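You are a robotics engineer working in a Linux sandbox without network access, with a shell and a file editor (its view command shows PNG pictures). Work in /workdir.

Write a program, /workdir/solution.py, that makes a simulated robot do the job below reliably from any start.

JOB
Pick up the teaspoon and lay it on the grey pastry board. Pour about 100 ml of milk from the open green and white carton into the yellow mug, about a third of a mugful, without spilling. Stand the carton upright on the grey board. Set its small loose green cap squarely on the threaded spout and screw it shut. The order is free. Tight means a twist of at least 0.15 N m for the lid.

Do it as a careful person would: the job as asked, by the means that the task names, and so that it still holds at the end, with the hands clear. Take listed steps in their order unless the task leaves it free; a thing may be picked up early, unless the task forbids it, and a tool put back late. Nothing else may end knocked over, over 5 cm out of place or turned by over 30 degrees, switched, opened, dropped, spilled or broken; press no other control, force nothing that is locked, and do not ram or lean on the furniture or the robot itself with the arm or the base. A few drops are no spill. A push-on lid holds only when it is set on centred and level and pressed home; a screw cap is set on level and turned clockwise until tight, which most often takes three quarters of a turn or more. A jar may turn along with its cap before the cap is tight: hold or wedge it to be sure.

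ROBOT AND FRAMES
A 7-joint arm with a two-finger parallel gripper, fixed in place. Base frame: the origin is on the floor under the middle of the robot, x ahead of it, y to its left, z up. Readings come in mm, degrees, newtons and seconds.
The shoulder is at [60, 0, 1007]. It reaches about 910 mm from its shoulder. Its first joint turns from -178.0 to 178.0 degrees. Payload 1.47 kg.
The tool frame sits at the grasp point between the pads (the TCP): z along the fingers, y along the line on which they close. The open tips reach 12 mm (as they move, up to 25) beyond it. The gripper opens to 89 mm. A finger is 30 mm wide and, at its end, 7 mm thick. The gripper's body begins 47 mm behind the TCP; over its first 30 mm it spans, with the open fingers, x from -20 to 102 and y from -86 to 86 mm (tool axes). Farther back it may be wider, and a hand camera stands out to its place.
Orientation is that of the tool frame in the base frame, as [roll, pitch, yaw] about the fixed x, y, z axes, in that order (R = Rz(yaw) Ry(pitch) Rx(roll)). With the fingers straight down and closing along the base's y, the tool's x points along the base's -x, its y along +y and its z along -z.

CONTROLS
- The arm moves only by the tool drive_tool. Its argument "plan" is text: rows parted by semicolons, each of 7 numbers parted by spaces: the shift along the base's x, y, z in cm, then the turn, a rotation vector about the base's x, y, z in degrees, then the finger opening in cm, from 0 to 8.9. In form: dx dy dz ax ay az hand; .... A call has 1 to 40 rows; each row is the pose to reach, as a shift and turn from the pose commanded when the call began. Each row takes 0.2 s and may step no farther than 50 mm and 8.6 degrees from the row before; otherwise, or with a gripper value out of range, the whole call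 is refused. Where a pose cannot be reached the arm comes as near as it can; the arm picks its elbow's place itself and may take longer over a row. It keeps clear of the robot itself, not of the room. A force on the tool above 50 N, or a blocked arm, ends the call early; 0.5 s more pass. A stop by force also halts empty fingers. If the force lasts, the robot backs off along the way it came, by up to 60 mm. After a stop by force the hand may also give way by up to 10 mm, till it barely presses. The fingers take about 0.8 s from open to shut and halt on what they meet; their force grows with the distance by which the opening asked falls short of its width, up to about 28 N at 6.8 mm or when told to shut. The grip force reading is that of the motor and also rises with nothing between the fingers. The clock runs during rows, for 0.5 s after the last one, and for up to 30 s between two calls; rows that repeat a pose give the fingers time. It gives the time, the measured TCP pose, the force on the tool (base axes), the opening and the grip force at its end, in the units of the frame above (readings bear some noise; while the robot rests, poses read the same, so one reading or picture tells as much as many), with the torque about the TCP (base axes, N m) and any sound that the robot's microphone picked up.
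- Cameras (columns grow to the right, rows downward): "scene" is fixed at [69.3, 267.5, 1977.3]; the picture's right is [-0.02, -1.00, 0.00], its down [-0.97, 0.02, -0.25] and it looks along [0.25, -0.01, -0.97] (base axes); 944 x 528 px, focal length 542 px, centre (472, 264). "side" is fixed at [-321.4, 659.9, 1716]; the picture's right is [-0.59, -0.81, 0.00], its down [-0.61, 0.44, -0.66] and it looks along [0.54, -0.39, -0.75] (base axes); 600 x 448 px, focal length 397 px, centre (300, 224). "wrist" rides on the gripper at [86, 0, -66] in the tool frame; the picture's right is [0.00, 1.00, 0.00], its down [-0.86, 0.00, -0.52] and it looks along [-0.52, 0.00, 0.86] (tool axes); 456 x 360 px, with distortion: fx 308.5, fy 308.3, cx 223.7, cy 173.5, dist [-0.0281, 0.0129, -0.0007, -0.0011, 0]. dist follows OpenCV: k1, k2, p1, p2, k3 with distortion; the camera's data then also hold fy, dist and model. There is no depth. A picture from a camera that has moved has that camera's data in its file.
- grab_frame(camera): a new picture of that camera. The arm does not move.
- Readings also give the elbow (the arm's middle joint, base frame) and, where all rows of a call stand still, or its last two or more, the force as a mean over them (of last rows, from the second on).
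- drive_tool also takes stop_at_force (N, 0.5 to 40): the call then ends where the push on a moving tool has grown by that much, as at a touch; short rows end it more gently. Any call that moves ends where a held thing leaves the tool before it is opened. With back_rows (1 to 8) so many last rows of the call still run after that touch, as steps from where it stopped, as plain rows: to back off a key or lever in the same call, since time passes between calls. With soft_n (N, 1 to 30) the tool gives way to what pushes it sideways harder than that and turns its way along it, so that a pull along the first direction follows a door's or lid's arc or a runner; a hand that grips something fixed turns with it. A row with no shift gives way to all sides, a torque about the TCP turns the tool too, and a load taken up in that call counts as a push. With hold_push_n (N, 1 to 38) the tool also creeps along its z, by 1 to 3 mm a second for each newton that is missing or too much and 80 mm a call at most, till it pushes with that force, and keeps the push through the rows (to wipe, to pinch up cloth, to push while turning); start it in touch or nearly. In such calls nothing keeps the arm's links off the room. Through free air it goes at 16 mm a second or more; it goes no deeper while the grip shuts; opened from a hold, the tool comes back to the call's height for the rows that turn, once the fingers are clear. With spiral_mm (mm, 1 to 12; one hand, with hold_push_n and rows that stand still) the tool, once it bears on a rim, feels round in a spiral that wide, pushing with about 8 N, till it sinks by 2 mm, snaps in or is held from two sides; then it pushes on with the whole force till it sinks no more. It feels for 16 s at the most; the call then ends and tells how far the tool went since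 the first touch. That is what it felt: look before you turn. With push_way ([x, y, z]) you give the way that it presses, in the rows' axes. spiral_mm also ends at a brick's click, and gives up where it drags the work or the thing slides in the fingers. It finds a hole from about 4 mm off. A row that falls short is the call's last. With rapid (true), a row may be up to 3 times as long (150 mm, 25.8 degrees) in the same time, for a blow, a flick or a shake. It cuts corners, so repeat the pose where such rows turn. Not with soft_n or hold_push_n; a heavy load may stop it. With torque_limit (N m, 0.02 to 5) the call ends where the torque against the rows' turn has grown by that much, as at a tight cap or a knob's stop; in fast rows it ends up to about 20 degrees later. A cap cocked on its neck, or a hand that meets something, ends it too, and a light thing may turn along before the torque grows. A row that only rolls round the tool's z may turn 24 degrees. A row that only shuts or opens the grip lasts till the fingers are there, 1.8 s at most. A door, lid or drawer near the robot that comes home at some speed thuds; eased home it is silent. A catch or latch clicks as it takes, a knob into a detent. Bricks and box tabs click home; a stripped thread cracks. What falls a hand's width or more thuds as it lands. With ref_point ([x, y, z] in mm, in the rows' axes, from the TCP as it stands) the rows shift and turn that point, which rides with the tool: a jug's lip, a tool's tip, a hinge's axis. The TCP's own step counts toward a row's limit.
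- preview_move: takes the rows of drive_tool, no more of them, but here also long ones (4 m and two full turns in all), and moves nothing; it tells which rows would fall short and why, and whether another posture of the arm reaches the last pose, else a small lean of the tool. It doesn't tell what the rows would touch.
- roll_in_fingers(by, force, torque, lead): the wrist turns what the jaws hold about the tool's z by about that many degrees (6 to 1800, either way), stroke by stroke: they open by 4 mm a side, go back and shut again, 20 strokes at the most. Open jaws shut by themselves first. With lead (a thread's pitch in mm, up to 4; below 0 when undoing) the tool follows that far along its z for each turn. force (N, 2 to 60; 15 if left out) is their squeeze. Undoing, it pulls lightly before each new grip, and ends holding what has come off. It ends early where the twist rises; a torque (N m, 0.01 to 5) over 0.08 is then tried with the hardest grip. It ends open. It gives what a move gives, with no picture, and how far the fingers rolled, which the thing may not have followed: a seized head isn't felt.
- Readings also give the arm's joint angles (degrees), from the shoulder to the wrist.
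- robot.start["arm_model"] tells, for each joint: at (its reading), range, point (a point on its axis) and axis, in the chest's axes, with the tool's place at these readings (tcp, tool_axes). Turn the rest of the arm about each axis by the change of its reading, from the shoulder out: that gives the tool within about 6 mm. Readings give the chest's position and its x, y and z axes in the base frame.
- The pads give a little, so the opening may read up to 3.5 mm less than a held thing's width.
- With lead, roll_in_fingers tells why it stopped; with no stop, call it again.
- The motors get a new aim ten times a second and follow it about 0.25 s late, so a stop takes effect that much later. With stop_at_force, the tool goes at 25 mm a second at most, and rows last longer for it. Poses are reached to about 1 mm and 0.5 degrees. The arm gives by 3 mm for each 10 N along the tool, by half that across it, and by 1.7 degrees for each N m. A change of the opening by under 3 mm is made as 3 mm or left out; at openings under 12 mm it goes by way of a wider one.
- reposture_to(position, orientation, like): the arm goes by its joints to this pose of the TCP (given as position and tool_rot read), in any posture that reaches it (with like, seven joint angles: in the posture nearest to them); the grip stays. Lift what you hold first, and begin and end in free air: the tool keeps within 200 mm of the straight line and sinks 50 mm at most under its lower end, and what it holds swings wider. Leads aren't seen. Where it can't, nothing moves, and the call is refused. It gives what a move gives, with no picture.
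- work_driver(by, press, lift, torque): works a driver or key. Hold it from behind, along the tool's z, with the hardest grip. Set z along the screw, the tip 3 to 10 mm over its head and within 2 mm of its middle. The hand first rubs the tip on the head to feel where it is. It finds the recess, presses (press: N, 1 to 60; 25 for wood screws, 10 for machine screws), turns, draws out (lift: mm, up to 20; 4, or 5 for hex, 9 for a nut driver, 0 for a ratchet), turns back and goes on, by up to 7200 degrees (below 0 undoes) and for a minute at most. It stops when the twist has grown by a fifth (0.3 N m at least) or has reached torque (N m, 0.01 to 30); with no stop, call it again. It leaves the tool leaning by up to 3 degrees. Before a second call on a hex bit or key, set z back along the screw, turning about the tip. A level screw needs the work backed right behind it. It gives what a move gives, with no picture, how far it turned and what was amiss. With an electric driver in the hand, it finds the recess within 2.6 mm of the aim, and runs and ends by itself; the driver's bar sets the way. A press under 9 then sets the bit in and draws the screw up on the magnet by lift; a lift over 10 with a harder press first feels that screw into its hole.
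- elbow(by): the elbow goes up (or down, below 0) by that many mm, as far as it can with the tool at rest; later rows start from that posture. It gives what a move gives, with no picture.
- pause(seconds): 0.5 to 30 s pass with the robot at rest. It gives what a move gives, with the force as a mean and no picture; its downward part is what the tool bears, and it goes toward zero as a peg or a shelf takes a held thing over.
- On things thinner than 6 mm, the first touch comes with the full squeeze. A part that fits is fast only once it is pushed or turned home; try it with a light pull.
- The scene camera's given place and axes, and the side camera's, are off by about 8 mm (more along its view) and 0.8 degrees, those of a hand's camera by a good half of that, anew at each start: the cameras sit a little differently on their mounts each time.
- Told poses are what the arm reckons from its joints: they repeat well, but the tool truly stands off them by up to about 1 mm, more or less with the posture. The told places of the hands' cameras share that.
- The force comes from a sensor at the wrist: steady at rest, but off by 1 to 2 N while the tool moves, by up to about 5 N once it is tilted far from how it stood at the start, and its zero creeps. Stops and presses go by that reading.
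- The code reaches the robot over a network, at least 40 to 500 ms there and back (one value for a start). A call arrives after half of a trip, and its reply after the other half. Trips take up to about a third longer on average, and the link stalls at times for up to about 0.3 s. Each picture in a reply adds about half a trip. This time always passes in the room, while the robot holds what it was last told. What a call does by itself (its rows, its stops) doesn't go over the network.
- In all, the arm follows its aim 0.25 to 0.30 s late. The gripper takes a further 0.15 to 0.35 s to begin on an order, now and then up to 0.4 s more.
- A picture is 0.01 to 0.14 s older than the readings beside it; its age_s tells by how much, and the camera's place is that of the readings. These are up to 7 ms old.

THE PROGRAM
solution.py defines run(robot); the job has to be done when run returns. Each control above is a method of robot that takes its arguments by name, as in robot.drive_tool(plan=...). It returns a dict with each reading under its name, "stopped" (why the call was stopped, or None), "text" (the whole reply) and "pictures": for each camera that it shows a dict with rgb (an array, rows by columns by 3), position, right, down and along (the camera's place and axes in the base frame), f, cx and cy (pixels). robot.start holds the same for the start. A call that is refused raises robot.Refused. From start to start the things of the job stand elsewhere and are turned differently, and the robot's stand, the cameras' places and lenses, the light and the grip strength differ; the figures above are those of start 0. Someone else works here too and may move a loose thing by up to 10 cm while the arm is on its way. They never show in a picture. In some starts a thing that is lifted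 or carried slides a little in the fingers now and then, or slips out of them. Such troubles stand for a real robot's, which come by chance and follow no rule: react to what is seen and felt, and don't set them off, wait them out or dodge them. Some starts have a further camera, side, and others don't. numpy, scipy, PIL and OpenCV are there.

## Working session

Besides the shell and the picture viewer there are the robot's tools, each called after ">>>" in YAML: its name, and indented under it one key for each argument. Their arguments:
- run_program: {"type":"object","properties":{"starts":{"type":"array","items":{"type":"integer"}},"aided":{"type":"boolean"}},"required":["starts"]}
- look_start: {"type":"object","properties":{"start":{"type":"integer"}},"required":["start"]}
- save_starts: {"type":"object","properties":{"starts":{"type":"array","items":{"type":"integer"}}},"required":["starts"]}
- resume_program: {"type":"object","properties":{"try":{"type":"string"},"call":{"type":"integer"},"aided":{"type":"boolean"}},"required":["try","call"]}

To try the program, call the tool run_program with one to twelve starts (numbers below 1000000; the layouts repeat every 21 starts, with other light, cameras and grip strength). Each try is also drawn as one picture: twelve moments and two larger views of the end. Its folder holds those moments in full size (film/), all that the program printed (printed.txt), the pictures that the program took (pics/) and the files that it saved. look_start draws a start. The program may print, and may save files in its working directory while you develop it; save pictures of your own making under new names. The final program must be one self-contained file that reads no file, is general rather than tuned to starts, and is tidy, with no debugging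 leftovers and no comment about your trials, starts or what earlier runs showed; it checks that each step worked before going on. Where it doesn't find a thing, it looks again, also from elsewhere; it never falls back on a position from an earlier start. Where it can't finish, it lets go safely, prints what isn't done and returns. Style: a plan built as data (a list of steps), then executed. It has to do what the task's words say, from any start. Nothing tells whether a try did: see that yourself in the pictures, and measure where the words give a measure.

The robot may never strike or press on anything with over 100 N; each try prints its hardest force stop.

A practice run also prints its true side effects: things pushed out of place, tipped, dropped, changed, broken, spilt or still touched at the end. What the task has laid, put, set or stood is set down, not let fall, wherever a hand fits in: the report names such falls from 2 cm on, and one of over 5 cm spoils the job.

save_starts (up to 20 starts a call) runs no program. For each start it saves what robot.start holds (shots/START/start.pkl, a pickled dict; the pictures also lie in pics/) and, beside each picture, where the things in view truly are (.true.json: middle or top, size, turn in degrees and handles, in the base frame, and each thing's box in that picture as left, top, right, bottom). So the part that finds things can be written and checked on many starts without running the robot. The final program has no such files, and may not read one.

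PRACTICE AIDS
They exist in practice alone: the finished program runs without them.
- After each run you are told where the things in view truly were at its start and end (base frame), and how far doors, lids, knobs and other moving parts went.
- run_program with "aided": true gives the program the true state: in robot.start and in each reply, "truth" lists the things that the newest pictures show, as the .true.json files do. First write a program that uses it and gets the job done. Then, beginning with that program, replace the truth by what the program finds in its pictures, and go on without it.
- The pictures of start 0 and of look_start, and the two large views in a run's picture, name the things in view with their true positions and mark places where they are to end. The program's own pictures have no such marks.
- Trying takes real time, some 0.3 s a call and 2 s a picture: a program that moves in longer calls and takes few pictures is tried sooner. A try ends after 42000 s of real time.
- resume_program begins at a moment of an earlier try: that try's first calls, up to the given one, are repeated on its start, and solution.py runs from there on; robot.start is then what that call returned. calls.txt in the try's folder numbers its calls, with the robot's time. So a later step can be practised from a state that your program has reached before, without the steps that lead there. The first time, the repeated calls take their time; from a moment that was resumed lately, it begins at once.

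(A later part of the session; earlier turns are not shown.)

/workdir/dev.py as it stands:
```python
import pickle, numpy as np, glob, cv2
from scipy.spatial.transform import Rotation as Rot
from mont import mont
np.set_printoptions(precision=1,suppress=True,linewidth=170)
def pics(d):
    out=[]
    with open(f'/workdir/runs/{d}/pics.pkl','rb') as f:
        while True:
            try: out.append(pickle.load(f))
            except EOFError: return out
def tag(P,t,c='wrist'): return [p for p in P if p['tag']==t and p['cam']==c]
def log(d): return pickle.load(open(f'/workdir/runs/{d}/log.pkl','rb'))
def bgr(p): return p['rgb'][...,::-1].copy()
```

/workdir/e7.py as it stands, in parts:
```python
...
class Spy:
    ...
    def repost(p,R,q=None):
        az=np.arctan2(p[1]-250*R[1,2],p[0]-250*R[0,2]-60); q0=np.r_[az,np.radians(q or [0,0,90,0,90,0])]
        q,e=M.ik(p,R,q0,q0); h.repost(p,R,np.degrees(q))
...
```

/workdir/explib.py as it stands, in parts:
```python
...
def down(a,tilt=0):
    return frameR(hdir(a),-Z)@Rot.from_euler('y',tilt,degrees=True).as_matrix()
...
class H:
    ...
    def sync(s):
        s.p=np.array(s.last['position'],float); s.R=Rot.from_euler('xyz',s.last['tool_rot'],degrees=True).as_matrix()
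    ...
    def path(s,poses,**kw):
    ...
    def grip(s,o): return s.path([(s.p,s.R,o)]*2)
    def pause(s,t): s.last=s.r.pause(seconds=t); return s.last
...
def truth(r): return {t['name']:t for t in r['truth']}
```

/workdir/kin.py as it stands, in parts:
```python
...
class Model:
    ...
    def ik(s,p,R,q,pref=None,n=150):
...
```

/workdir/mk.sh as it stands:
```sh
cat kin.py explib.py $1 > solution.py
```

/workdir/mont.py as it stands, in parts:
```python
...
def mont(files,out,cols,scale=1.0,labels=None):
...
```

>>> run_program:
  starts: [2,4,6,7,8,9,10,11,12,13,14,15]
  aided: true

```text
start 2: the program ran to its end; ended at 222 s after 106 calls; force stops 0; side effects: none; picture: runs/011_start2/film.png
truly, at the start (base frame, mm): teaspoon middle [597.0, 174.0, 935.0], turned -45.0 degrees; pastry board middle [240.0, 445.0, 848.0], turned -45.0 degrees; milk carton middle [441.0, 192.0, 961.0], turned 117.0 degrees; mug middle [611.0, 160.0, 887.0], turned -45.0 degrees
truly, at the end (base frame, mm): teaspoon middle [205.0, 509.0, 859.0], turned -45.0 degrees; pastry board middle [240.0, 445.0, 848.0], turned -45.0 degrees; milk carton middle [331.0, 355.0, 968.0], turned 114.0 degrees; mug middle [611.0, 160.0, 887.0], turned -45.0 degrees; lid middle [331.0, 355.0, 1084.0], turned -105.0 degrees; bread box lid middle [509.0, 530.0, 983.0], turned to -0.0 degrees (shut 0.0, open 92.0); bread box middle [509.0, 530.0, 902.0], turned -45.0 degrees; oil bottle middle [326.0, 685.0, 989.0], turned -53.0 degrees; slice of bread middle [551.0, 487.0, 856.0]; wine cart drawer middle [405.0, 374.0, 754.0], slid to 0.0 (shut 0.0, open 328.0)
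truly, parts that move: bread box lid turns from 0 (shut) to 92 (open) degrees: -0 at the start, -0 to -0 on the way, -0 at the end; wine cart drawer slides from 0 (shut) to 328 (open) mm: 0 at the start, 0 to 0 on the way, 0 at the end
carton lean 30 width 65.3 27.2 weight 4.04 [961.0, 1194.0] 0
  !! slid milk carton [-43.  -0.   6.] tilt 0 w 65.7 call 61 z 1001.0
side weight 0.29 [852.0, 1085.0] 0
  !! slid lid [-0.  1. -6.] tilt 1 w 26.8 call 95 z 1159.4
   touch 1100.7 [0.0, 0.2, 0.3] 0.0 -160 stopped in row 14: the force o | cap [ -1.   0. 117.] 0 box 135.0 0 rel 53.0
  ?? 100 206.8 {'the tool went since the first touch': [0.4, -0.4, -0.1]}
   spiral 1100.6 [0.4, -0.2, 7.3] -0.02 -160  | cap [ -1.   0. 117.] 0 box 135.0 0 rel 52.0
   tight 1094.5 [0.1, 0.0, 5.6] 0.0 28 stopped in row 11: the torque  | cap [  0.   0. 115.] 0 box 114.0 0 rel 219.0

start 4: the program ran to its end; ended at 207 s after 107 calls; force stops 0; side effects: none; picture: runs/011_start4/film.png
truly, at the start (base frame, mm): teaspoon middle [597.0, 174.0, 935.0], turned -45.0 degrees; pastry board middle [240.0, 445.0, 848.0], turned -45.0 degrees; milk carton middle [682.0, 284.0, 961.0], turned 149.0 degrees; mug middle [611.0, 160.0, 887.0], turned -45.0 degrees; bread box lid middle [509.0, 530.0, 983.0], turned to -0.0 degrees (shut 0.0, open 92.0)
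truly, at the end (base frame, mm): teaspoon middle [204.0, 509.0, 859.0], turned -45.0 degrees; pastry board middle [240.0, 446.0, 848.0], turned -45.0 degrees; milk carton middle [327.0, 359.0, 968.0], turned 136.0 degrees; mug middle [611.0, 160.0, 887.0], turned -45.0 degrees; lid middle [327.0, 359.0, 1083.0], turned 178.0 degrees; bread box lid middle [509.0, 530.0, 983.0], turned to -0.0 degrees (shut 0.0, open 92.0); bread box middle [509.0, 530.0, 902.0], turned -45.0 degrees; oil bottle middle [326.0, 685.0, 989.0], turned -53.0 degrees; slice of bread middle [551.0, 487.0, 856.0]; slice of bread middle [452.0, 586.0, 856.0]; wine cart drawer middle [405.0, 374.0, 754.0], slid to 0.0 (shut 0.0, open 328.0)
truly, parts that move: bread box lid turns from 0 (shut) to 92 (open) degrees: -0 at the start, -0 to -0 on the way, -0 at the end; wine cart drawer slides from 0 (shut) to 328 (open) mm: 0 at the start, 0 to 0 on the way, 0 at the end
carton lean 30 width 62.4 24.7 weight 4.23 [961.0, 1194.0] 0
side weight 4.06 [893.0, 1127.0] 0
   touch 1106.9 [0.4, 0.1, 0.1] -0.02 -160 stopped in row 11: the force o | cap [ -1.   0. 117.] 0 box 135.0 0 rel 57.0
  ?? 101 189.3 {'the tool went since the first touch': [0.4, -0.7, 0.1]}
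   spiral 1107.0 [1.2, 0.5, 6.4] -0.04 -161  | cap [ -1.   0. 117.] 0 box 137.0 0 rel 56.0
   tight 1103.8 [0.1, -0.1, 0.7] -0.04 102 stopped in row 31: the torque  | cap [  0.   0. 115.] 0 box 136.0 0 rel 318.0

start 6: the program ran to its end; ended at 251 s after 106 calls; force stops 0; side effects: none; picture: runs/011_start6/film.png
truly, at the start (base frame, mm): teaspoon middle [597.0, 174.0, 935.0], turned -45.0 degrees; pastry board middle [240.0, 446.0, 848.0], turned -45.0 degrees; milk carton middle [460.0, 208.0, 961.0], turned 30.0 degrees; mug middle [611.0, 160.0, 887.0], turned -45.0 degrees; lid middle [474.0, 92.0, 850.0], turned -45.0 degrees
truly, at the end (base frame, mm): teaspoon middle [205.0, 510.0, 859.0], turned -45.0 degrees; pastry board middle [240.0, 446.0, 848.0], turned -45.0 degrees; milk carton middle [324.0, 357.0, 968.0], turned 23.0 degrees; mug middle [611.0, 160.0, 887.0], turned -45.0 degrees; lid middle [324.0, 357.0, 1083.0], turned 157.0 degrees; bread box lid middle [509.0, 530.0, 983.0], turned to -0.0 degrees (shut 0.0, open 92.0); bread box middle [509.0, 531.0, 902.0], turned -45.0 degrees; oil bottle middle [326.0, 685.0, 989.0], turned -53.0 degrees; slice of bread middle [551.0, 487.0, 856.0]; slice of bread middle [452.0, 586.0, 856.0]; wine cart drawer middle [404.0, 375.0, 754.0], slid to 0.0 (shut 0.0, open 328.0)
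truly, parts that move: bread box lid turns from 0 (shut) to 92 (open) degrees: -0 at the start, -0 to -0 on the way, -0 at the end; wine cart drawer slides from 0 (shut) to 328 (open) mm: 0 at the start, 0 to 0 on the way, 0 at the end
carton lean 30 width 65.5 21.7 weight 4.06 [963.0, 1197.0] 0
  !! slid milk carton [-1.  0.  4.] tilt 0 w 65.5 call 19 z 1159.7
side weight 4.03 [895.0, 1128.0] 0
  !! slid milk carton [-3. -0. -1.] tilt 50 w 66.2 call 67 z 989.1
   touch 1110.7 [-0.3, -0.3, 0.4] 0.01 -159 stopped in row 9: the force on | cap [ -1.   1. 122.] 0 box 45.0 0 rel 326.0
  ?? 100 230.4 {'the tool went since the first touch': [-4.7, -3.6, -4.0]}
   spiral 1106.8 [2.2, -0.8, 8.7] 0.03 -159  | cap [ -2.   0. 118.] 1 box 46.0 1 rel 325.0
   tight 1102.3 [-0.5, 0.1, 0.6] -0.02 125 stopped in row 35: the torque  | cap [  0.   0. 115.] 0 box 23.0 0 rel 226.0

start 7: the program ran to its end; ended at 198 s after 106 calls; force stops 0; side effects: none; picture: runs/011_start7/film.png
truly, at the start (base frame, mm): teaspoon middle [597.0, 174.0, 935.0], turned -45.0 degrees; pastry board middle [240.0, 445.0, 848.0], turned -45.0 degrees; milk carton middle [439.0, 172.0, 961.0], turned -120.0 degrees; mug middle [611.0, 160.0, 887.0], turned -45.0 degrees; lid middle [474.0, 92.0, 850.0], turned -45.0 degrees
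truly, at the end (base frame, mm): teaspoon middle [206.0, 509.0, 859.0], turned -45.0 degrees; pastry board middle [240.0, 445.0, 848.0], turned -45.0 degrees; milk carton middle [327.0, 358.0, 968.0], turned -142.0 degrees; mug middle [611.0, 160.0, 887.0], turned -45.0 degrees; lid middle [327.0, 358.0, 1083.0], turned 172.0 degrees; bread box lid middle [509.0, 530.0, 983.0], turned to -0.0 degrees (shut 0.0, open 92.0); bread box middle [509.0, 530.0, 902.0], turned -45.0 degrees; oil bottle middle [326.0, 685.0, 989.0], turned -53.0 degrees; slice of bread middle [551.0, 487.0, 856.0]; slice of bread middle [452.0, 586.0, 856.0]; wine cart drawer middle [405.0, 374.0, 754.0], slid to 0.0 (shut 0.0, open 328.0)
truly, parts that move: bread box lid turns from 0 (shut) to 92 (open) degrees: -0 at the start, -0 to -0 on the way, -0 at the end; wine cart drawer slides from 0 (shut) to 328 (open) mm: 0 at the start, 0 to 0 on the way, 0 at the end
carton lean 30 width 65.6 23.4 weight 4.16 [962.0, 1195.0] 0
  !! slid milk carton [-5.  0. -2.] tilt 4 w 66.0 call 61 z 1000.0
side weight 4.21 [888.0, 1126.0] 4
   touch 1106.6 [0.3, 0.1, 0.5] 0.0 -160 stopped in row 11: the force o | cap [  0.   0. 117.] 0 box -135.0 0 rel 147.0
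  ?? 100 180.9 {'the tool went since the first touch': [0.2, -0.3, -0.3]}
   spiral 1106.2 [0.1, 0.3, 7.2] -0.02 -160  | cap [  0.   0. 118.] 0 box -133.0 0 rel 148.0
   tight 1100.9 [-0.2, -1.3, 0.7] 0.01 111 stopped in row 33: the torque  | cap [  0.   0. 115.] 0 box -142.0 0 rel 46.0

start 8: the program ran to its end; ended at 232 s after 106 calls; force stops 0; side effects: teaspoon was let fall 2 cm into its place; picture: runs/011_start8/film.png
truly, at the start (base frame, mm): teaspoon middle [633.0, 209.0, 935.0], turned -45.0 degrees; pastry board middle [276.0, 481.0, 848.0], turned -45.0 degrees; milk carton middle [479.0, 218.0, 961.0], turned 151.0 degrees; mug middle [646.0, 196.0, 887.0], turned -45.0 degrees
truly, at the end (base frame, mm): teaspoon middle [633.0, 207.0, 935.0], turned -48.0 degrees; pastry board middle [276.0, 481.0, 848.0], turned -45.0 degrees; milk carton middle [368.0, 391.0, 968.0], turned 128.0 degrees; mug middle [646.0, 196.0, 887.0], turned -45.0 degrees; lid middle [368.0, 391.0, 1083.0], turned 172.0 degrees; bread box lid middle [544.0, 566.0, 983.0], turned to -0.0 degrees (shut 0.0, open 92.0); bread box middle [544.0, 566.0, 902.0], turned -45.0 degrees; oil bottle middle [361.0, 721.0, 989.0], turned -53.0 degrees; slice of bread middle [586.0, 523.0, 856.0]; slice of bread middle [487.0, 622.0, 856.0]; wine cart drawer middle [440.0, 410.0, 754.0], slid to 0.0 (shut 0.0, open 328.0)
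truly, parts that move: bread box lid turns from 0 (shut) to 92 (open) degrees: -0 at the start, -0 to -0 on the way, -0 at the end; wine cart drawer slides from 0 (shut) to 328 (open) mm: 0 at the start, 0 to 0 on the way, 0 at the end
carton lean 30 width 63.9 25.0 weight 4.13 [960.0, 1193.0] 0
  !! slid milk carton [-2.  1.  3.] tilt 0 w 63.6 call 19 z 1159.4
  !! slid milk carton [-2. -1.  3.] tilt 0 w 63.6 call 21 z 1058.3
  !! slid teaspoon [-1. -1. 51.] tilt 17 w 0.0 call 33 z 1000.8
  ?? 33 68.3 {'stopped in row 6': 'the held thing left the tool; the commanded pose is now the measured one'}
  !! slid teaspoon [-115.   40.  129.] tilt 17 w 0.0 call 35 z 1129.5
  !! slid teaspoon [-399.   -1.    2.] tilt 17 w 0.0 call 36 z 1129.9
  !! slid teaspoon [  -1.    0. -230.] tilt 17 w 0.0 call 37 z 900.1
  !! slid teaspoon [ -1.  -2. -24.] tilt 17 w 0.0 call 39 z 876.5
side weight 4.26 [894.0, 1127.0] 0
  !! slid milk carton [-5. -0. -2.] tilt 3 w 64.3 call 64 z 1029.8
   touch 1107.7 [0.6, 0.3, 0.4] -0.01 -159 stopped in row 10: the force o | cap [  0.   0. 117.] 0 box 135.0 0 rel 58.0
  ?? 100 213.1 {'the tool went since the first touch': [0.9, -0.5, 0.2]}
   spiral 1107.9 [-0.4, 0.0, 7.3] -0.04 -159  | cap [  1.  -1. 117.] 1 box 134.0 0 rel 56.0
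   tight 1104.1 [0.1, -0.2, 0.6] -0.03 109 stopped in row 31: the torque  | cap [  0.   0. 114.] 0 box 128.0 0 rel 316.0

start 9: the program ran to its end; ended at 197 s after 106 calls; force stops 0; side effects: none; picture: runs/011_start9/film.png
truly, at the start (base frame, mm): teaspoon middle [597.0, 174.0, 935.0], turned -45.0 degrees; pastry board middle [240.0, 446.0, 848.0], turned -45.0 degrees; milk carton middle [453.0, 207.0, 961.0], turned -19.0 degrees; mug middle [611.0, 160.0, 887.0], turned -45.0 degrees
truly, at the end (base frame, mm): teaspoon middle [205.0, 510.0, 859.0], turned -46.0 degrees; pastry board middle [240.0, 446.0, 848.0], turned -45.0 degrees; milk carton middle [324.0, 364.0, 968.0], turned -56.0 degrees; mug middle [611.0, 160.0, 887.0], turned -45.0 degrees; lid middle [324.0, 364.0, 1083.0], turned 167.0 degrees; bread box lid middle [509.0, 530.0, 983.0], turned to -0.0 degrees (shut 0.0, open 92.0); bread box middle [509.0, 531.0, 902.0], turned -45.0 degrees; oil bottle middle [326.0, 685.0, 989.0], turned -53.0 degrees; slice of bread middle [452.0, 586.0, 856.0]; slice of bread middle [551.0, 487.0, 856.0]; wine cart drawer middle [404.0, 375.0, 754.0], slid to 0.0 (shut 0.0, open 328.0)
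truly, parts that move: bread box lid turns from 0 (shut) to 92 (open) degrees: -0 at the start, -0 to -0 on the way, -0 at the end; wine cart drawer slides from 0 (shut) to 328 (open) mm: 0 at the start, 0 to 0 on the way, 0 at the end
carton lean 30 width 65.3 25.4 weight 4.22 [961.0, 1194.0] 0
side weight 4.05 [895.0, 1128.0] 0
   touch 1107.0 [0.0, 0.4, 0.8] 0.0 -160 stopped in row 9: the force on | cap [ -1.  -1. 117.] 0 box -44.0 0 rel 237.0
  ?? 100 179.1 {'the tool went since the first touch': [-0.5, -0.2, 0.0]}
   spiral 1106.9 [0.7, 0.0, 8.0] 0.02 -159  | cap [  0.   0. 117.] 0 box -43.0 0 rel 238.0
   tight 1102.2 [-0.8, -0.6, 1.1] -0.02 115 stopped in row 33: the torque  | cap [  0.   0. 115.] 0 box -56.0 0 rel 137.0

start 10: the program ran to its end; ended at 237 s after 107 calls; force stops 0; side effects: none; picture: runs/011_start10/film.png
truly, at the start (base frame, mm): teaspoon middle [597.0, 174.0, 935.0], turned -45.0 degrees; pastry board middle [240.0, 446.0, 848.0], turned -45.0 degrees; milk carton middle [628.0, 304.0, 961.0], turned 42.0 degrees; mug middle [611.0, 160.0, 887.0], turned -45.0 degrees
truly, at the end (base frame, mm): teaspoon middle [205.0, 510.0, 859.0], turned -45.0 degrees; pastry board middle [240.0, 446.0, 848.0], turned -45.0 degrees; milk carton middle [326.0, 358.0, 968.0], turned 43.0 degrees; mug middle [611.0, 160.0, 887.0], turned -45.0 degrees; lid middle [326.0, 358.0, 1083.0], turned 178.0 degrees; bread box lid middle [509.0, 530.0, 983.0], turned to -0.0 degrees (shut 0.0, open 92.0); bread box middle [509.0, 531.0, 902.0], turned -45.0 degrees; oil bottle middle [326.0, 685.0, 989.0], turned -53.0 degrees; slice of bread middle [551.0, 487.0, 856.0]; slice of bread middle [452.0, 586.0, 856.0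]; wine cart drawer middle [404.0, 375.0, 754.0], slid to 0.0 (shut 0.0, open 328.0)
truly, parts that move: bread box lid turns from 0 (shut) to 92 (open) degrees: -0 at the start, -0 to -0 on the way, -0 at the end; wine cart drawer slides from 0 (shut) to 328 (open) mm: 0 at the start, 0 to 0 on the way, 0 at the end
carton lean 30 width 65.3 25.3 weight 4.04 [962.0, 1195.0] 0
side weight 4.24 [894.0, 1127.0] 0
  !! slid milk carton [-3. -0. -1.] tilt 2 w 65.6 call 65 z 1030.2
   touch 1105.1 [-0.5, 0.5, 0.3] -0.02 -160 stopped in row 11: the force o | cap [  0.   0. 117.] 0 box 45.0 0 rel 322.0
  ?? 101 218.9 {'the tool went since the first touch': [-0.1, -0.7, -0.2]}
   spiral 1104.9 [-0.6, -0.7, 7.1] -0.01 -159  | cap [  0.   0. 117.] 0 box 46.0 0 rel 324.0
   tight 1101.8 [-0.7, -0.2, 0.9] -0.04 104 stopped in row 31: the torque  | cap [  0.   1. 115.] 0 box 43.0 0 rel 225.0

start 11: the program ran to its end; ended at 210 s after 106 calls; force stops 0; side effects: none; picture: runs/011_start11/film.png
truly, at the start (base frame, mm): teaspoon middle [633.0, 138.0, 935.0], turned -45.0 degrees; pastry board middle [276.0, 410.0, 848.0], turned -45.0 degrees; milk carton middle [473.0, 162.0, 961.0], turned 131.0 degrees; mug middle [646.0, 125.0, 887.0], turned -45.0 degrees
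truly, at the end (base frame, mm): teaspoon middle [241.0, 475.0, 859.0], turned -45.0 degrees; pastry board middle [276.0, 410.0, 848.0], turned -45.0 degrees; milk carton middle [366.0, 322.0, 968.0], turned 135.0 degrees; mug middle [646.0, 125.0, 887.0], turned -45.0 degrees; lid middle [366.0, 322.0, 1083.0], turned 176.0 degrees; bread box lid middle [544.0, 495.0, 983.0], turned to -0.0 degrees (shut 0.0, open 92.0); bread box middle [544.0, 495.0, 902.0], turned -45.0 degrees; oil bottle middle [361.0, 650.0, 989.0], turned -53.0 degrees; slice of bread middle [586.0, 452.0, 856.0]; slice of bread middle [487.0, 551.0, 856.0]; wine cart drawer middle [440.0, 339.0, 754.0], slid to 0.0 (shut 0.0, open 328.0)
truly, parts that move: bread box lid turns from 0 (shut) to 92 (open) degrees: -0 at the start, -0 to -0 on the way, -0 at the end; wine cart drawer slides from 0 (shut) to 328 (open) mm: 0 at the start, 0 to 0 on the way, 0 at the end
carton lean 30 width 63.6 25.2 weight 4.18 [962.0, 1195.0] 0
  !! slid milk carton [-35.   0.   4.] tilt 1 w 64.0 call 61 z 999.2
side weight 4.16 [858.0, 1092.0] 1
  !! slid milk carton [-4.  0. -1.] tilt 1 w 64.0 call 64 z 1030.4
   touch 1107.1 [0.3, 0.3, 0.0] -0.02 -160 stopped in row 10: the force o | cap [ -1.   0. 117.] 0 box 135.0 0 rel 60.0
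  ?? 100 192.5 {'the tool went since the first touch': [0.0, -0.2, -0.1]}
   spiral 1107.0 [0.4, 0.3, 6.6] -0.04 -160  | cap [  0.   0. 118.] 0 box 136.0 0 rel 61.0
   tight 1103.6 [-0.5, -0.2, 0.2] 0.01 100 stopped in row 30: the torque  | cap [  0.   0. 115.] 0 box 135.0 0 rel 319.0

start 12: the program ran to its end; ended at 216 s after 107 calls; force stops 0; side effects: none; picture: runs/011_start12/film.png
truly, at the start (base frame, mm): teaspoon middle [597.0, 174.0, 935.0], turned -45.0 degrees; pastry board middle [240.0, 446.0, 848.0], turned -45.0 degrees; milk carton middle [624.0, 292.0, 961.0], turned -166.0 degrees; mug middle [611.0, 160.0, 887.0], turned -45.0 degrees; bread box lid middle [509.0, 530.0, 983.0], turned to -0.0 degrees (shut 0.0, open 92.0); lid middle [474.0, 92.0, 850.0], turned -45.0 degrees
truly, at the end (base frame, mm): teaspoon middle [206.0, 510.0, 859.0], turned -45.0 degrees; pastry board middle [240.0, 446.0, 848.0], turned -45.0 degrees; milk carton middle [325.0, 360.0, 968.0], turned -137.0 degrees; mug middle [611.0, 160.0, 887.0], turned -45.0 degrees; lid middle [325.0, 360.0, 1083.0], turned 179.0 degrees; bread box lid middle [509.0, 530.0, 983.0], turned to -0.0 degrees (shut 0.0, open 92.0); bread box middle [509.0, 531.0, 902.0], turned -45.0 degrees; oil bottle middle [326.0, 685.0, 989.0], turned -53.0 degrees; slice of bread middle [551.0, 487.0, 856.0]; slice of bread middle [452.0, 586.0, 856.0]; wine cart drawer middle [404.0, 375.0, 754.0], slid to 0.0 (shut 0.0, open 328.0)
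truly, parts that move: bread box lid turns from 0 (shut) to 92 (open) degrees: -0 at the start, -0 to -0 on the way, -0 at the end; wine cart drawer slides from 0 (shut) to 328 (open) mm: 0 at the start, 0 to 0 on the way, 0 at the end
carton lean 30 width 63.3 24.3 weight 4.37 [961.0, 1194.0] 0
side weight 4.52 [894.0, 1127.0] 0
   touch 1107.3 [0.0, 0.1, 0.1] 0.0 -160 stopped in row 10: the force o | cap [  0.  -1. 117.] 0 box -136.0 0 rel 145.0
  ?? 101 198.5 {'the tool went since the first touch': [0.0, -0.5, -0.2]}
   spiral 1106.9 [0.9, -0.3, 7.5] 0.01 -160  | cap [  0.   0. 118.] 0 box -134.0 0 rel 146.0
   tight 1103.1 [-1.1, 0.0, -0.4] 0.0 102 stopped in row 30: the torque  | cap [  0.   0. 114.] 0 box -137.0 0 rel 44.0

start 13: the program ran to its end; ended at 205 s after 106 calls; force stops 0; side effects: milk broken; picture: runs/011_start13/film.png
truly, at the start (base frame, mm): teaspoon middle [597.0, 174.0, 935.0], turned -45.0 degrees; pastry board middle [240.0, 446.0, 848.0], turned -45.0 degrees; milk carton middle [434.0, 197.0, 961.0], turned 115.0 degrees; mug middle [611.0, 160.0, 887.0], turned -45.0 degrees; lid middle [474.0, 92.0, 850.0], turned -45.0 degrees
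truly, at the end (base frame, mm): teaspoon middle [204.0, 509.0, 859.0], turned -46.0 degrees; pastry board middle [240.0, 446.0, 848.0], turned -45.0 degrees; milk carton middle [328.0, 360.0, 968.0], turned 138.0 degrees; mug middle [611.0, 160.0, 887.0], turned -45.0 degrees; lid middle [328.0, 360.0, 1083.0], turned -178.0 degrees; bread box lid middle [509.0, 530.0, 983.0], turned to -0.0 degrees (shut 0.0, open 92.0); bread box middle [509.0, 531.0, 902.0], turned -45.0 degrees; oil bottle middle [326.0, 685.0, 989.0], turned -53.0 degrees; slice of bread middle [551.0, 487.0, 856.0]; slice of bread middle [452.0, 586.0, 856.0]; wine cart drawer middle [404.0, 375.0, 754.0], slid to 0.0 (shut 0.0, open 328.0)
truly, parts that move: bread box lid turns from 0 (shut) to 92 (open) degrees: -0 at the start, -0 to -0 on the way, -0 at the end; wine cart drawer slides from 0 (shut) to 328 (open) mm: 0 at the start, 0 to 0 on the way, 0 at the end
  ?? 15 34.9 {'heard': 'crack'}
carton lean 30 width 60.5 24.9 weight 4.10 [961.0, 1194.0] 0
side weight 4.08 [894.0, 1127.0] 0
   touch 1107.1 [0.2, 0.2, 0.7] -0.02 -160 stopped in row 10: the force o | cap [  0.   0. 117.] 0 box 136.0 0 rel 57.0
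  ?? 100 187.6 {'the tool went since the first touch': [-0.1, -0.8, 0.0]}
   spiral 1106.8 [0.3, 1.9, 8.0] -0.04 -160  | cap [ -1.  -1. 117.] 0 box 141.0 0 rel 60.0
   tight 1103.3 [-0.3, 0.2, 0.6] -0.02 99 stopped in row 29: the torque  | cap [  0.   0. 115.] 0 box 138.0 0 rel 316.0

start 14: the program crashed; ended at 85 s after 49 calls; force stops 0; side effects: none; picture: runs/011_start14/film.png
truly, at the start (base frame, mm): teaspoon middle [597.0, 245.0, 935.0], turned -45.0 degrees; pastry board middle [209.0, 501.0, 848.0], turned 135.0 degrees; milk carton middle [437.0, 266.0, 961.0], turned -125.0 degrees; mug middle [611.0, 231.0, 887.0], turned -45.0 degrees
truly, at the end (base frame, mm): teaspoon middle [174.0, 564.0, 859.0], turned -45.0 degrees; pastry board middle [209.0, 501.0, 848.0], turned 135.0 degrees; milk carton middle [294.0, 416.0, 968.0], turned -135.0 degrees; mug middle [611.0, 231.0, 887.0], turned -45.0 degrees; bread box lid middle [509.0, 601.0, 983.0], turned to -0.0 degrees (shut 0.0, open 92.0); oil bottle middle [326.0, 756.0, 989.0], turned -53.0 degrees; bread box middle [509.0, 601.0, 902.0], turned -45.0 degrees; slice of bread middle [452.0, 657.0, 856.0]
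truly, parts that move: bread box lid turns from 0 (shut) to 92 (open) degrees: -0 at the start, -0 to -0 on the way, -0 at the end; wine cart drawer slides from 0 (shut) to 328 (open) mm: 0 at the start, 0 to 0 on the way, 0 at the end
carton lean 30 width 65.2 27.6 weight 4.39 [963.0, 1196.0] 0
Traceback (most recent call last):
  File "solution.py", line 109, in run
    try: job(robot)
         ~~~^^^^^^^
  File "solution.py", line 157, in job
    Rs=frameR(Z,u); repost(W(0,0,1150),Rs,[20,0,110,-70,100,140]); pic('side1'); pic('mug_ref','scene')
                    ~~~~~~^^^^^^^^^^^^^^^^^^^^^^^^^^^^^^^^^^^^^^^
  File "solution.py", line 122, in repost
    q,e=M.ik(p,R,q0,q0); h.repost(p,R,np.degrees(q))
                         ~~~~~~~~^^^^^^^^^^^^^^^^^^^
  File "solution.py", line 72, in repost
    s.last=s.r.reposture_to(position=list(map(float,p)),orientation=Rot.from_matrix(R).as_euler('xyz',degrees=True).tolist(),like=list(map(float,like))); s.sync()
           ~~~~~~~~~~~~~~~~^^^^^^^^^^^^^^^^^^^^^^^^^^^^^^^^^^^^^^^^^^^^^^^^^^^^^^^^^^^^^^^^^^^^^^^^^^^^^^^^^^^^^^^^^^^^^^^^^^^^^^^^^^^^^^^^^^^^^^^^^^^^^
  File "solution.py", line 90, in f
    r=getattr(s.r,k)(**kw); s.n+=1; T=truth(r)
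Refused: it found no way there; nothing moved

start 15: the program ran to its end; ended at 204 s after 106 calls; force stops 0; side effects: none; picture: runs/011_start15/film.png
truly, at the start (base frame, mm): teaspoon middle [633.0, 138.0, 935.0], turned -45.0 degrees; pastry board middle [276.0, 410.0, 848.0], turned -45.0 degrees; milk carton middle [443.0, 132.0, 961.0], turned -150.0 degrees; mug middle [646.0, 125.0, 887.0], turned -45.0 degrees
truly, at the end (base frame, mm): teaspoon middle [239.0, 474.0, 859.0], turned -45.0 degrees; pastry board middle [275.0, 410.0, 848.0], turned -45.0 degrees; milk carton middle [361.0, 323.0, 968.0], turned -135.0 degrees; mug middle [646.0, 125.0, 887.0], turned -45.0 degrees; lid middle [361.0, 323.0, 1083.0], turned 174.0 degrees; bread box lid middle [544.0, 495.0, 983.0], turned to -0.0 degrees (shut 0.0, open 92.0); bread box middle [544.0, 495.0, 902.0], turned -45.0 degrees; oil bottle middle [361.0, 650.0, 989.0], turned -53.0 degrees; slice of bread middle [586.0, 452.0, 856.0]; slice of bread middle [487.0, 551.0, 856.0]; wine cart drawer middle [440.0, 339.0, 754.0], slid to 0.0 (shut 0.0, open 328.0)
truly, parts that move: bread box lid turns from 0 (shut) to 92 (open) degrees: -0 at the start, -0 to -0 on the way, -0 at the end; wine cart drawer slides from 0 (shut) to 328 (open) mm: 0 at the start, 0 to 0 on the way, 0 at the end
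carton lean 30 width 64.4 26.4 weight 4.31 [962.0, 1195.0] 0
side weight 4.32 [894.0, 1128.0] 0
   touch 1106.6 [0.2, 0.1, 0.7] 0.01 -160 stopped in row 11: the force o | cap [  0.  -1. 117.] 0 box -135.0 0 rel 153.0
  ?? 100 185.3 {'the tool went since the first touch': [-0.3, -0.5, 0.0]}
   spiral 1106.6 [1.5, 0.5, 7.7] -0.02 -159  | cap [ -1.  -1. 117.] 0 box -134.0 0 rel 153.0
   tight 1103.4 [-0.8, -0.1, 0.2] 0.0 100 stopped in row 30: the torque  | cap [  0.   0. 114.] 0 box -135.0 0 rel 51.0
```

```bash
cd /workdir
python3 - <<'E'
from dev import *
import os
for d in sorted(glob.glob('runs/01[01]_*')):
    L=[(n,r) for n,k,r in log(os.path.basename(d)) if 'position' in r]
    g=[(n,r) for (n,r),(m,q) in zip(L[1:],L) if r['gripper_force']>5 and q['gripper_force']<5]
    print(d[5:],[(r['gripper_width'],r['gripper_force']) for n,r in g], g[0][1].get('mean force'))
E
cat > e8.py <<'E'
def run(robot):
    h=H(robot); M=Model(robot.start); T=truth(robot.start)
    def go(*a,**k): h.sync(); return h.go(*a,**k)
    c=np.array(T['milk carton']['centre'])*[1,1,0]; az=np.degrees(np.arctan2(c[1],c[0]-60)); a=az+(T['milk carton']['yaw']-az+45)%90-45
    go(np.r_[h.p[:2],1280]); p=c+1165*Z; R=down(a,35); q0=np.radians([az,0,0,90,0,90,0]); q,e=M.ik(p,R,q0,q0); h.repost(p,R,np.degrees(q))
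    go(c+1040*Z,step=25); f0=h.pause(1)['mean force'][2]
    for o in [7.0,6.8,6.7,6.6,6.5,6.4,6.3,6.2,6.0]:
        h.grip(7.8); h.grip(o); r=h.pause(1); s='%.1f: w %.1f F %.1f'%(o,r['gripper_width'],r['gripper_force'])
        go(c+1050*Z,step=5); r=h.pause(0.6); s+=' lifted %d wt %.1f F %.1f'%(truth(r)['milk carton']['foot_top_z'][0]-845,f0-r['mean force'][2],r['gripper_force']); go(c+1040*Z,step=5)
        print(s,r.get('heard',''))
    h.grip(8.9); go(c+1120*Z)
E
sh mk.sh e8.py
```

```text
010_start0 [(63.3, 25.9), (6.7, 27.4), (63.6, 24.6), (26.9, 27.7)] [-1.31, -1.21, 0.45]
010_start19 [(65.2, 27.3), (6.7, 26.7), (65.5, 27.4), (26.9, 28.4)] [0.0, -0.56, 0.22]
010_start3 [(65.0, 27.1), (6.8, 27.3), (65.4, 26.9), (27.0, 28.4)] [-0.08, 0.46, 0.06]
010_start5 [(65.5, 20.4), (6.7, 20.6), (65.9, 20.9), (26.6, 21.0)] [-0.39, 0.48, 1.51]
011_start10 [(65.3, 25.7), (6.7, 25.3), (65.6, 25.5), (26.9, 26.2)] [0.12, 0.07, 1.06]
011_start11 [(63.6, 25.3), (6.9, 27.2), (64.8, 26.3), (26.7, 27.5)] [0.1, 0.25, 0.07]
011_start12 [(63.3, 25.5), (6.7, 26.3), (64.1, 24.8), (26.9, 26.9)] [1.14, 0.57, 1.65]
011_start13 [(60.5, 26.3), (6.8, 27.2), (61.6, 25.6), (26.8, 28.0)] [-0.08, 0.22, 1.57]
011_start14 [(65.2, 27.5), (6.8, 27.2)] [-0.17, -0.27, 0.51]
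011_start15 [(64.4, 26.3), (6.8, 27.0), (65.2, 27.8), (26.8, 27.4)] [-0.32, -0.16, 0.43]
011_start2 [(65.3, 27.4), (6.8, 27.8), (66.0, 27.5), (26.8, 27.9)] [0.02, -0.6, 1.53]
011_start4 [(62.4, 26.5), (6.8, 27.7), (64.0, 24.7), (26.8, 28.2)] [0.09, -0.11, 1.37]
011_start6 [(65.5, 22.1), (6.7, 22.1), (66.2, 22.0), (26.6, 22.2)] [-0.16, 0.35, 0.12]
011_start7 [(65.6, 23.6), (6.8, 23.0), (66.0, 23.7), (26.8, 23.3)] [0.06, -0.2, 0.39]
011_start8 [(63.9, 26.1), (6.8, 26.9), (64.3, 25.7), (26.9, 28.3)] [-0.3, -0.35, 1.12]
011_start9 [(65.3, 25.5), (6.7, 25.5), (66.0, 25.9), (26.9, 26.0)] [0.03, -0.04, 1.45]
```

>>> run_program:
  starts: [13,4,5]
  aided: true

```text
start 13: the program ran to its end; ended at 90 s after 60 calls; force stops 0; side effects: none; picture: runs/012_start13/film.png
truly, at the start (base frame, mm): teaspoon middle [597.0, 174.0, 935.0], turned -45.0 degrees; pastry board middle [240.0, 446.0, 848.0], turned -45.0 degrees; milk carton middle [434.0, 197.0, 961.0], turned 115.0 degrees; mug middle [611.0, 160.0, 887.0], turned -45.0 degrees; lid middle [474.0, 92.0, 850.0], turned -45.0 degrees
truly, at the end (base frame, mm): teaspoon middle [597.0, 174.0, 935.0], turned -45.0 degrees; pastry board middle [240.0, 446.0, 848.0], turned -45.0 degrees; milk carton middle [436.0, 198.0, 961.0], turned 115.0 degrees; mug middle [611.0, 160.0, 887.0], turned -45.0 degrees; lid middle [474.0, 92.0, 850.0], turned -45.0 degrees; bread box lid middle [509.0, 530.0, 983.0], turned to -0.0 degrees (shut 0.0, open 92.0); wine cart drawer middle [404.0, 375.0, 754.0], slid to 0.0 (shut 0.0, open 328.0); slice of bread middle [551.0, 487.0, 856.0]; bread box middle [509.0, 531.0, 902.0], turned -45.0 degrees
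truly, parts that move: bread box lid turns from 0 (shut) to 92 (open) degrees: -0 at the start, -0 to -0 on the way, -0 at the end; wine cart drawer slides from 0 (shut) to 328 (open) mm: 0 at the start, 0 to 0 on the way, 0 at the end
7.0: w 69.9 F 0.0 lifted 0 wt 0.1 F 0.0 
6.8: w 68.0 F 0.3 lifted 0 wt 0.1 F 0.0 
6.7: w 67.6 F 2.0 lifted 0 wt 1.8 F 1.8 
6.6: w 67.2 F 3.9 lifted 9 wt 4.1 F 3.7 
6.5: w 66.8 F 5.2 lifted 10 wt 4.1 F 4.8 
6.4: w 66.4 F 7.9 lifted 9 wt 4.2 F 7.9 
6.3: w 66.0 F 10.3 lifted 9 wt 4.4 F 10.0 
6.2: w 66.0 F 13.0 lifted 8 wt 4.1 F 13.5 
6.0: w 65.3 F 17.0 lifted 8 wt 4.1 F 16.8

start 4: the program ran to its end; ended at 88 s after 60 calls; force stops 0; side effects: none; picture: runs/012_start4/film.png
truly, at the start (base frame, mm): teaspoon middle [597.0, 174.0, 935.0], turned -45.0 degrees; pastry board middle [240.0, 445.0, 848.0], turned -45.0 degrees; milk carton middle [682.0, 284.0, 961.0], turned 149.0 degrees; mug middle [611.0, 160.0, 887.0], turned -45.0 degrees; bread box lid middle [509.0, 530.0, 983.0], turned to -0.0 degrees (shut 0.0, open 92.0)
truly, at the end (base frame, mm): teaspoon middle [597.0, 174.0, 935.0], turned -45.0 degrees; pastry board middle [240.0, 445.0, 848.0], turned -45.0 degrees; milk carton middle [683.0, 287.0, 961.0], turned 149.0 degrees; mug middle [611.0, 160.0, 887.0], turned -45.0 degrees; bread box lid middle [509.0, 530.0, 983.0], turned to -0.0 degrees (shut 0.0, open 92.0); bread box middle [509.0, 530.0, 902.0], turned -45.0 degrees; lid middle [474.0, 92.0, 850.0], turned -45.0 degrees
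truly, parts that move: bread box lid turns from 0 (shut) to 92 (open) degrees: -0 at the start, -0 to -0 on the way, -0 at the end; wine cart drawer slides from 0 (shut) to 328 (open) mm: 0 at the start, 0 to 0 on the way, 0 at the end
7.0: w 70.0 F 0.2 lifted 0 wt 0.1 F 0.1 
6.8: w 68.0 F 0.1 lifted 0 wt -0.1 F 0.4 
6.7: w 67.7 F 1.3 lifted 0 wt 1.3 F 1.4 
6.6: w 67.2 F 4.0 lifted 10 wt 4.0 F 3.8 
6.5: w 66.8 F 5.5 lifted 10 wt 4.2 F 5.0 
6.4: w 66.8 F 8.2 lifted 9 wt 4.0 F 7.6 
6.3: w 66.4 F 10.1 lifted 9 wt 4.1 F 10.2 
6.2: w 66.4 F 11.4 lifted 9 wt 4.1 F 11.0 
6.0: w 66.0 F 15.9 lifted 9 wt 4.0 F 15.9

start 5: the program ran to its end; ended at 90 s after 60 calls; force stops 0; side effects: none; picture: runs/012_start5/film.png
truly, at the start (base frame, mm): teaspoon middle [495.0, -350.0, 935.0], turned -90.0 degrees; pastry board middle [435.0, 95.0, 848.0], turned -90.0 degrees; milk carton middle [611.0, -397.0, 961.0], turned -150.0 degrees; mug middle [495.0, -369.0, 887.0], turned -90.0 degrees; lid middle [350.0, -320.0, 850.0], turned -90.0 degrees
truly, at the end (base frame, mm): teaspoon middle [495.0, -350.0, 935.0], turned -90.0 degrees; pastry board middle [435.0, 95.0, 848.0], turned -90.0 degrees; milk carton middle [612.0, -398.0, 961.0], turned -150.0 degrees; mug middle [495.0, -369.0, 887.0], turned -90.0 degrees; lid middle [350.0, -320.0, 850.0], turned -90.0 degrees; bread box lid middle [685.0, -35.0, 983.0], turned to -0.0 degrees (shut 0.0, open 92.0); bread box middle [685.0, -35.0, 902.0], turned -90.0 degrees
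truly, parts that move: bread box lid turns from 0 (shut) to 92 (open) degrees: -0 at the start, -0 to -0 on the way, -0 at the end; wine cart drawer slides from 0 (shut) to 328 (open) mm: 0 at the start, 0 to 0 on the way, 0 at the end
7.0: w 69.9 F 0.1 lifted 0 wt 0.2 F 0.0 
6.8: w 68.1 F 0.1 lifted 0 wt 0.3 F 0.0 
6.7: w 67.7 F 1.4 lifted 0 wt 1.4 F 1.2 
6.6: w 67.3 F 3.4 lifted 9 wt 4.4 F 3.3 
6.5: w 67.0 F 6.6 lifted 8 wt 4.6 F 7.0 
6.4: w 67.0 F 7.6 lifted 10 wt 4.5 F 7.9 
6.3: w 66.2 F 9.9 lifted 8 wt 4.4 F 10.2 
6.2: w 65.9 F 12.7 lifted 10 wt 4.3 F 12.7 
6.0: w 65.5 F 19.3 lifted 9 wt 4.6 F 19.3
```

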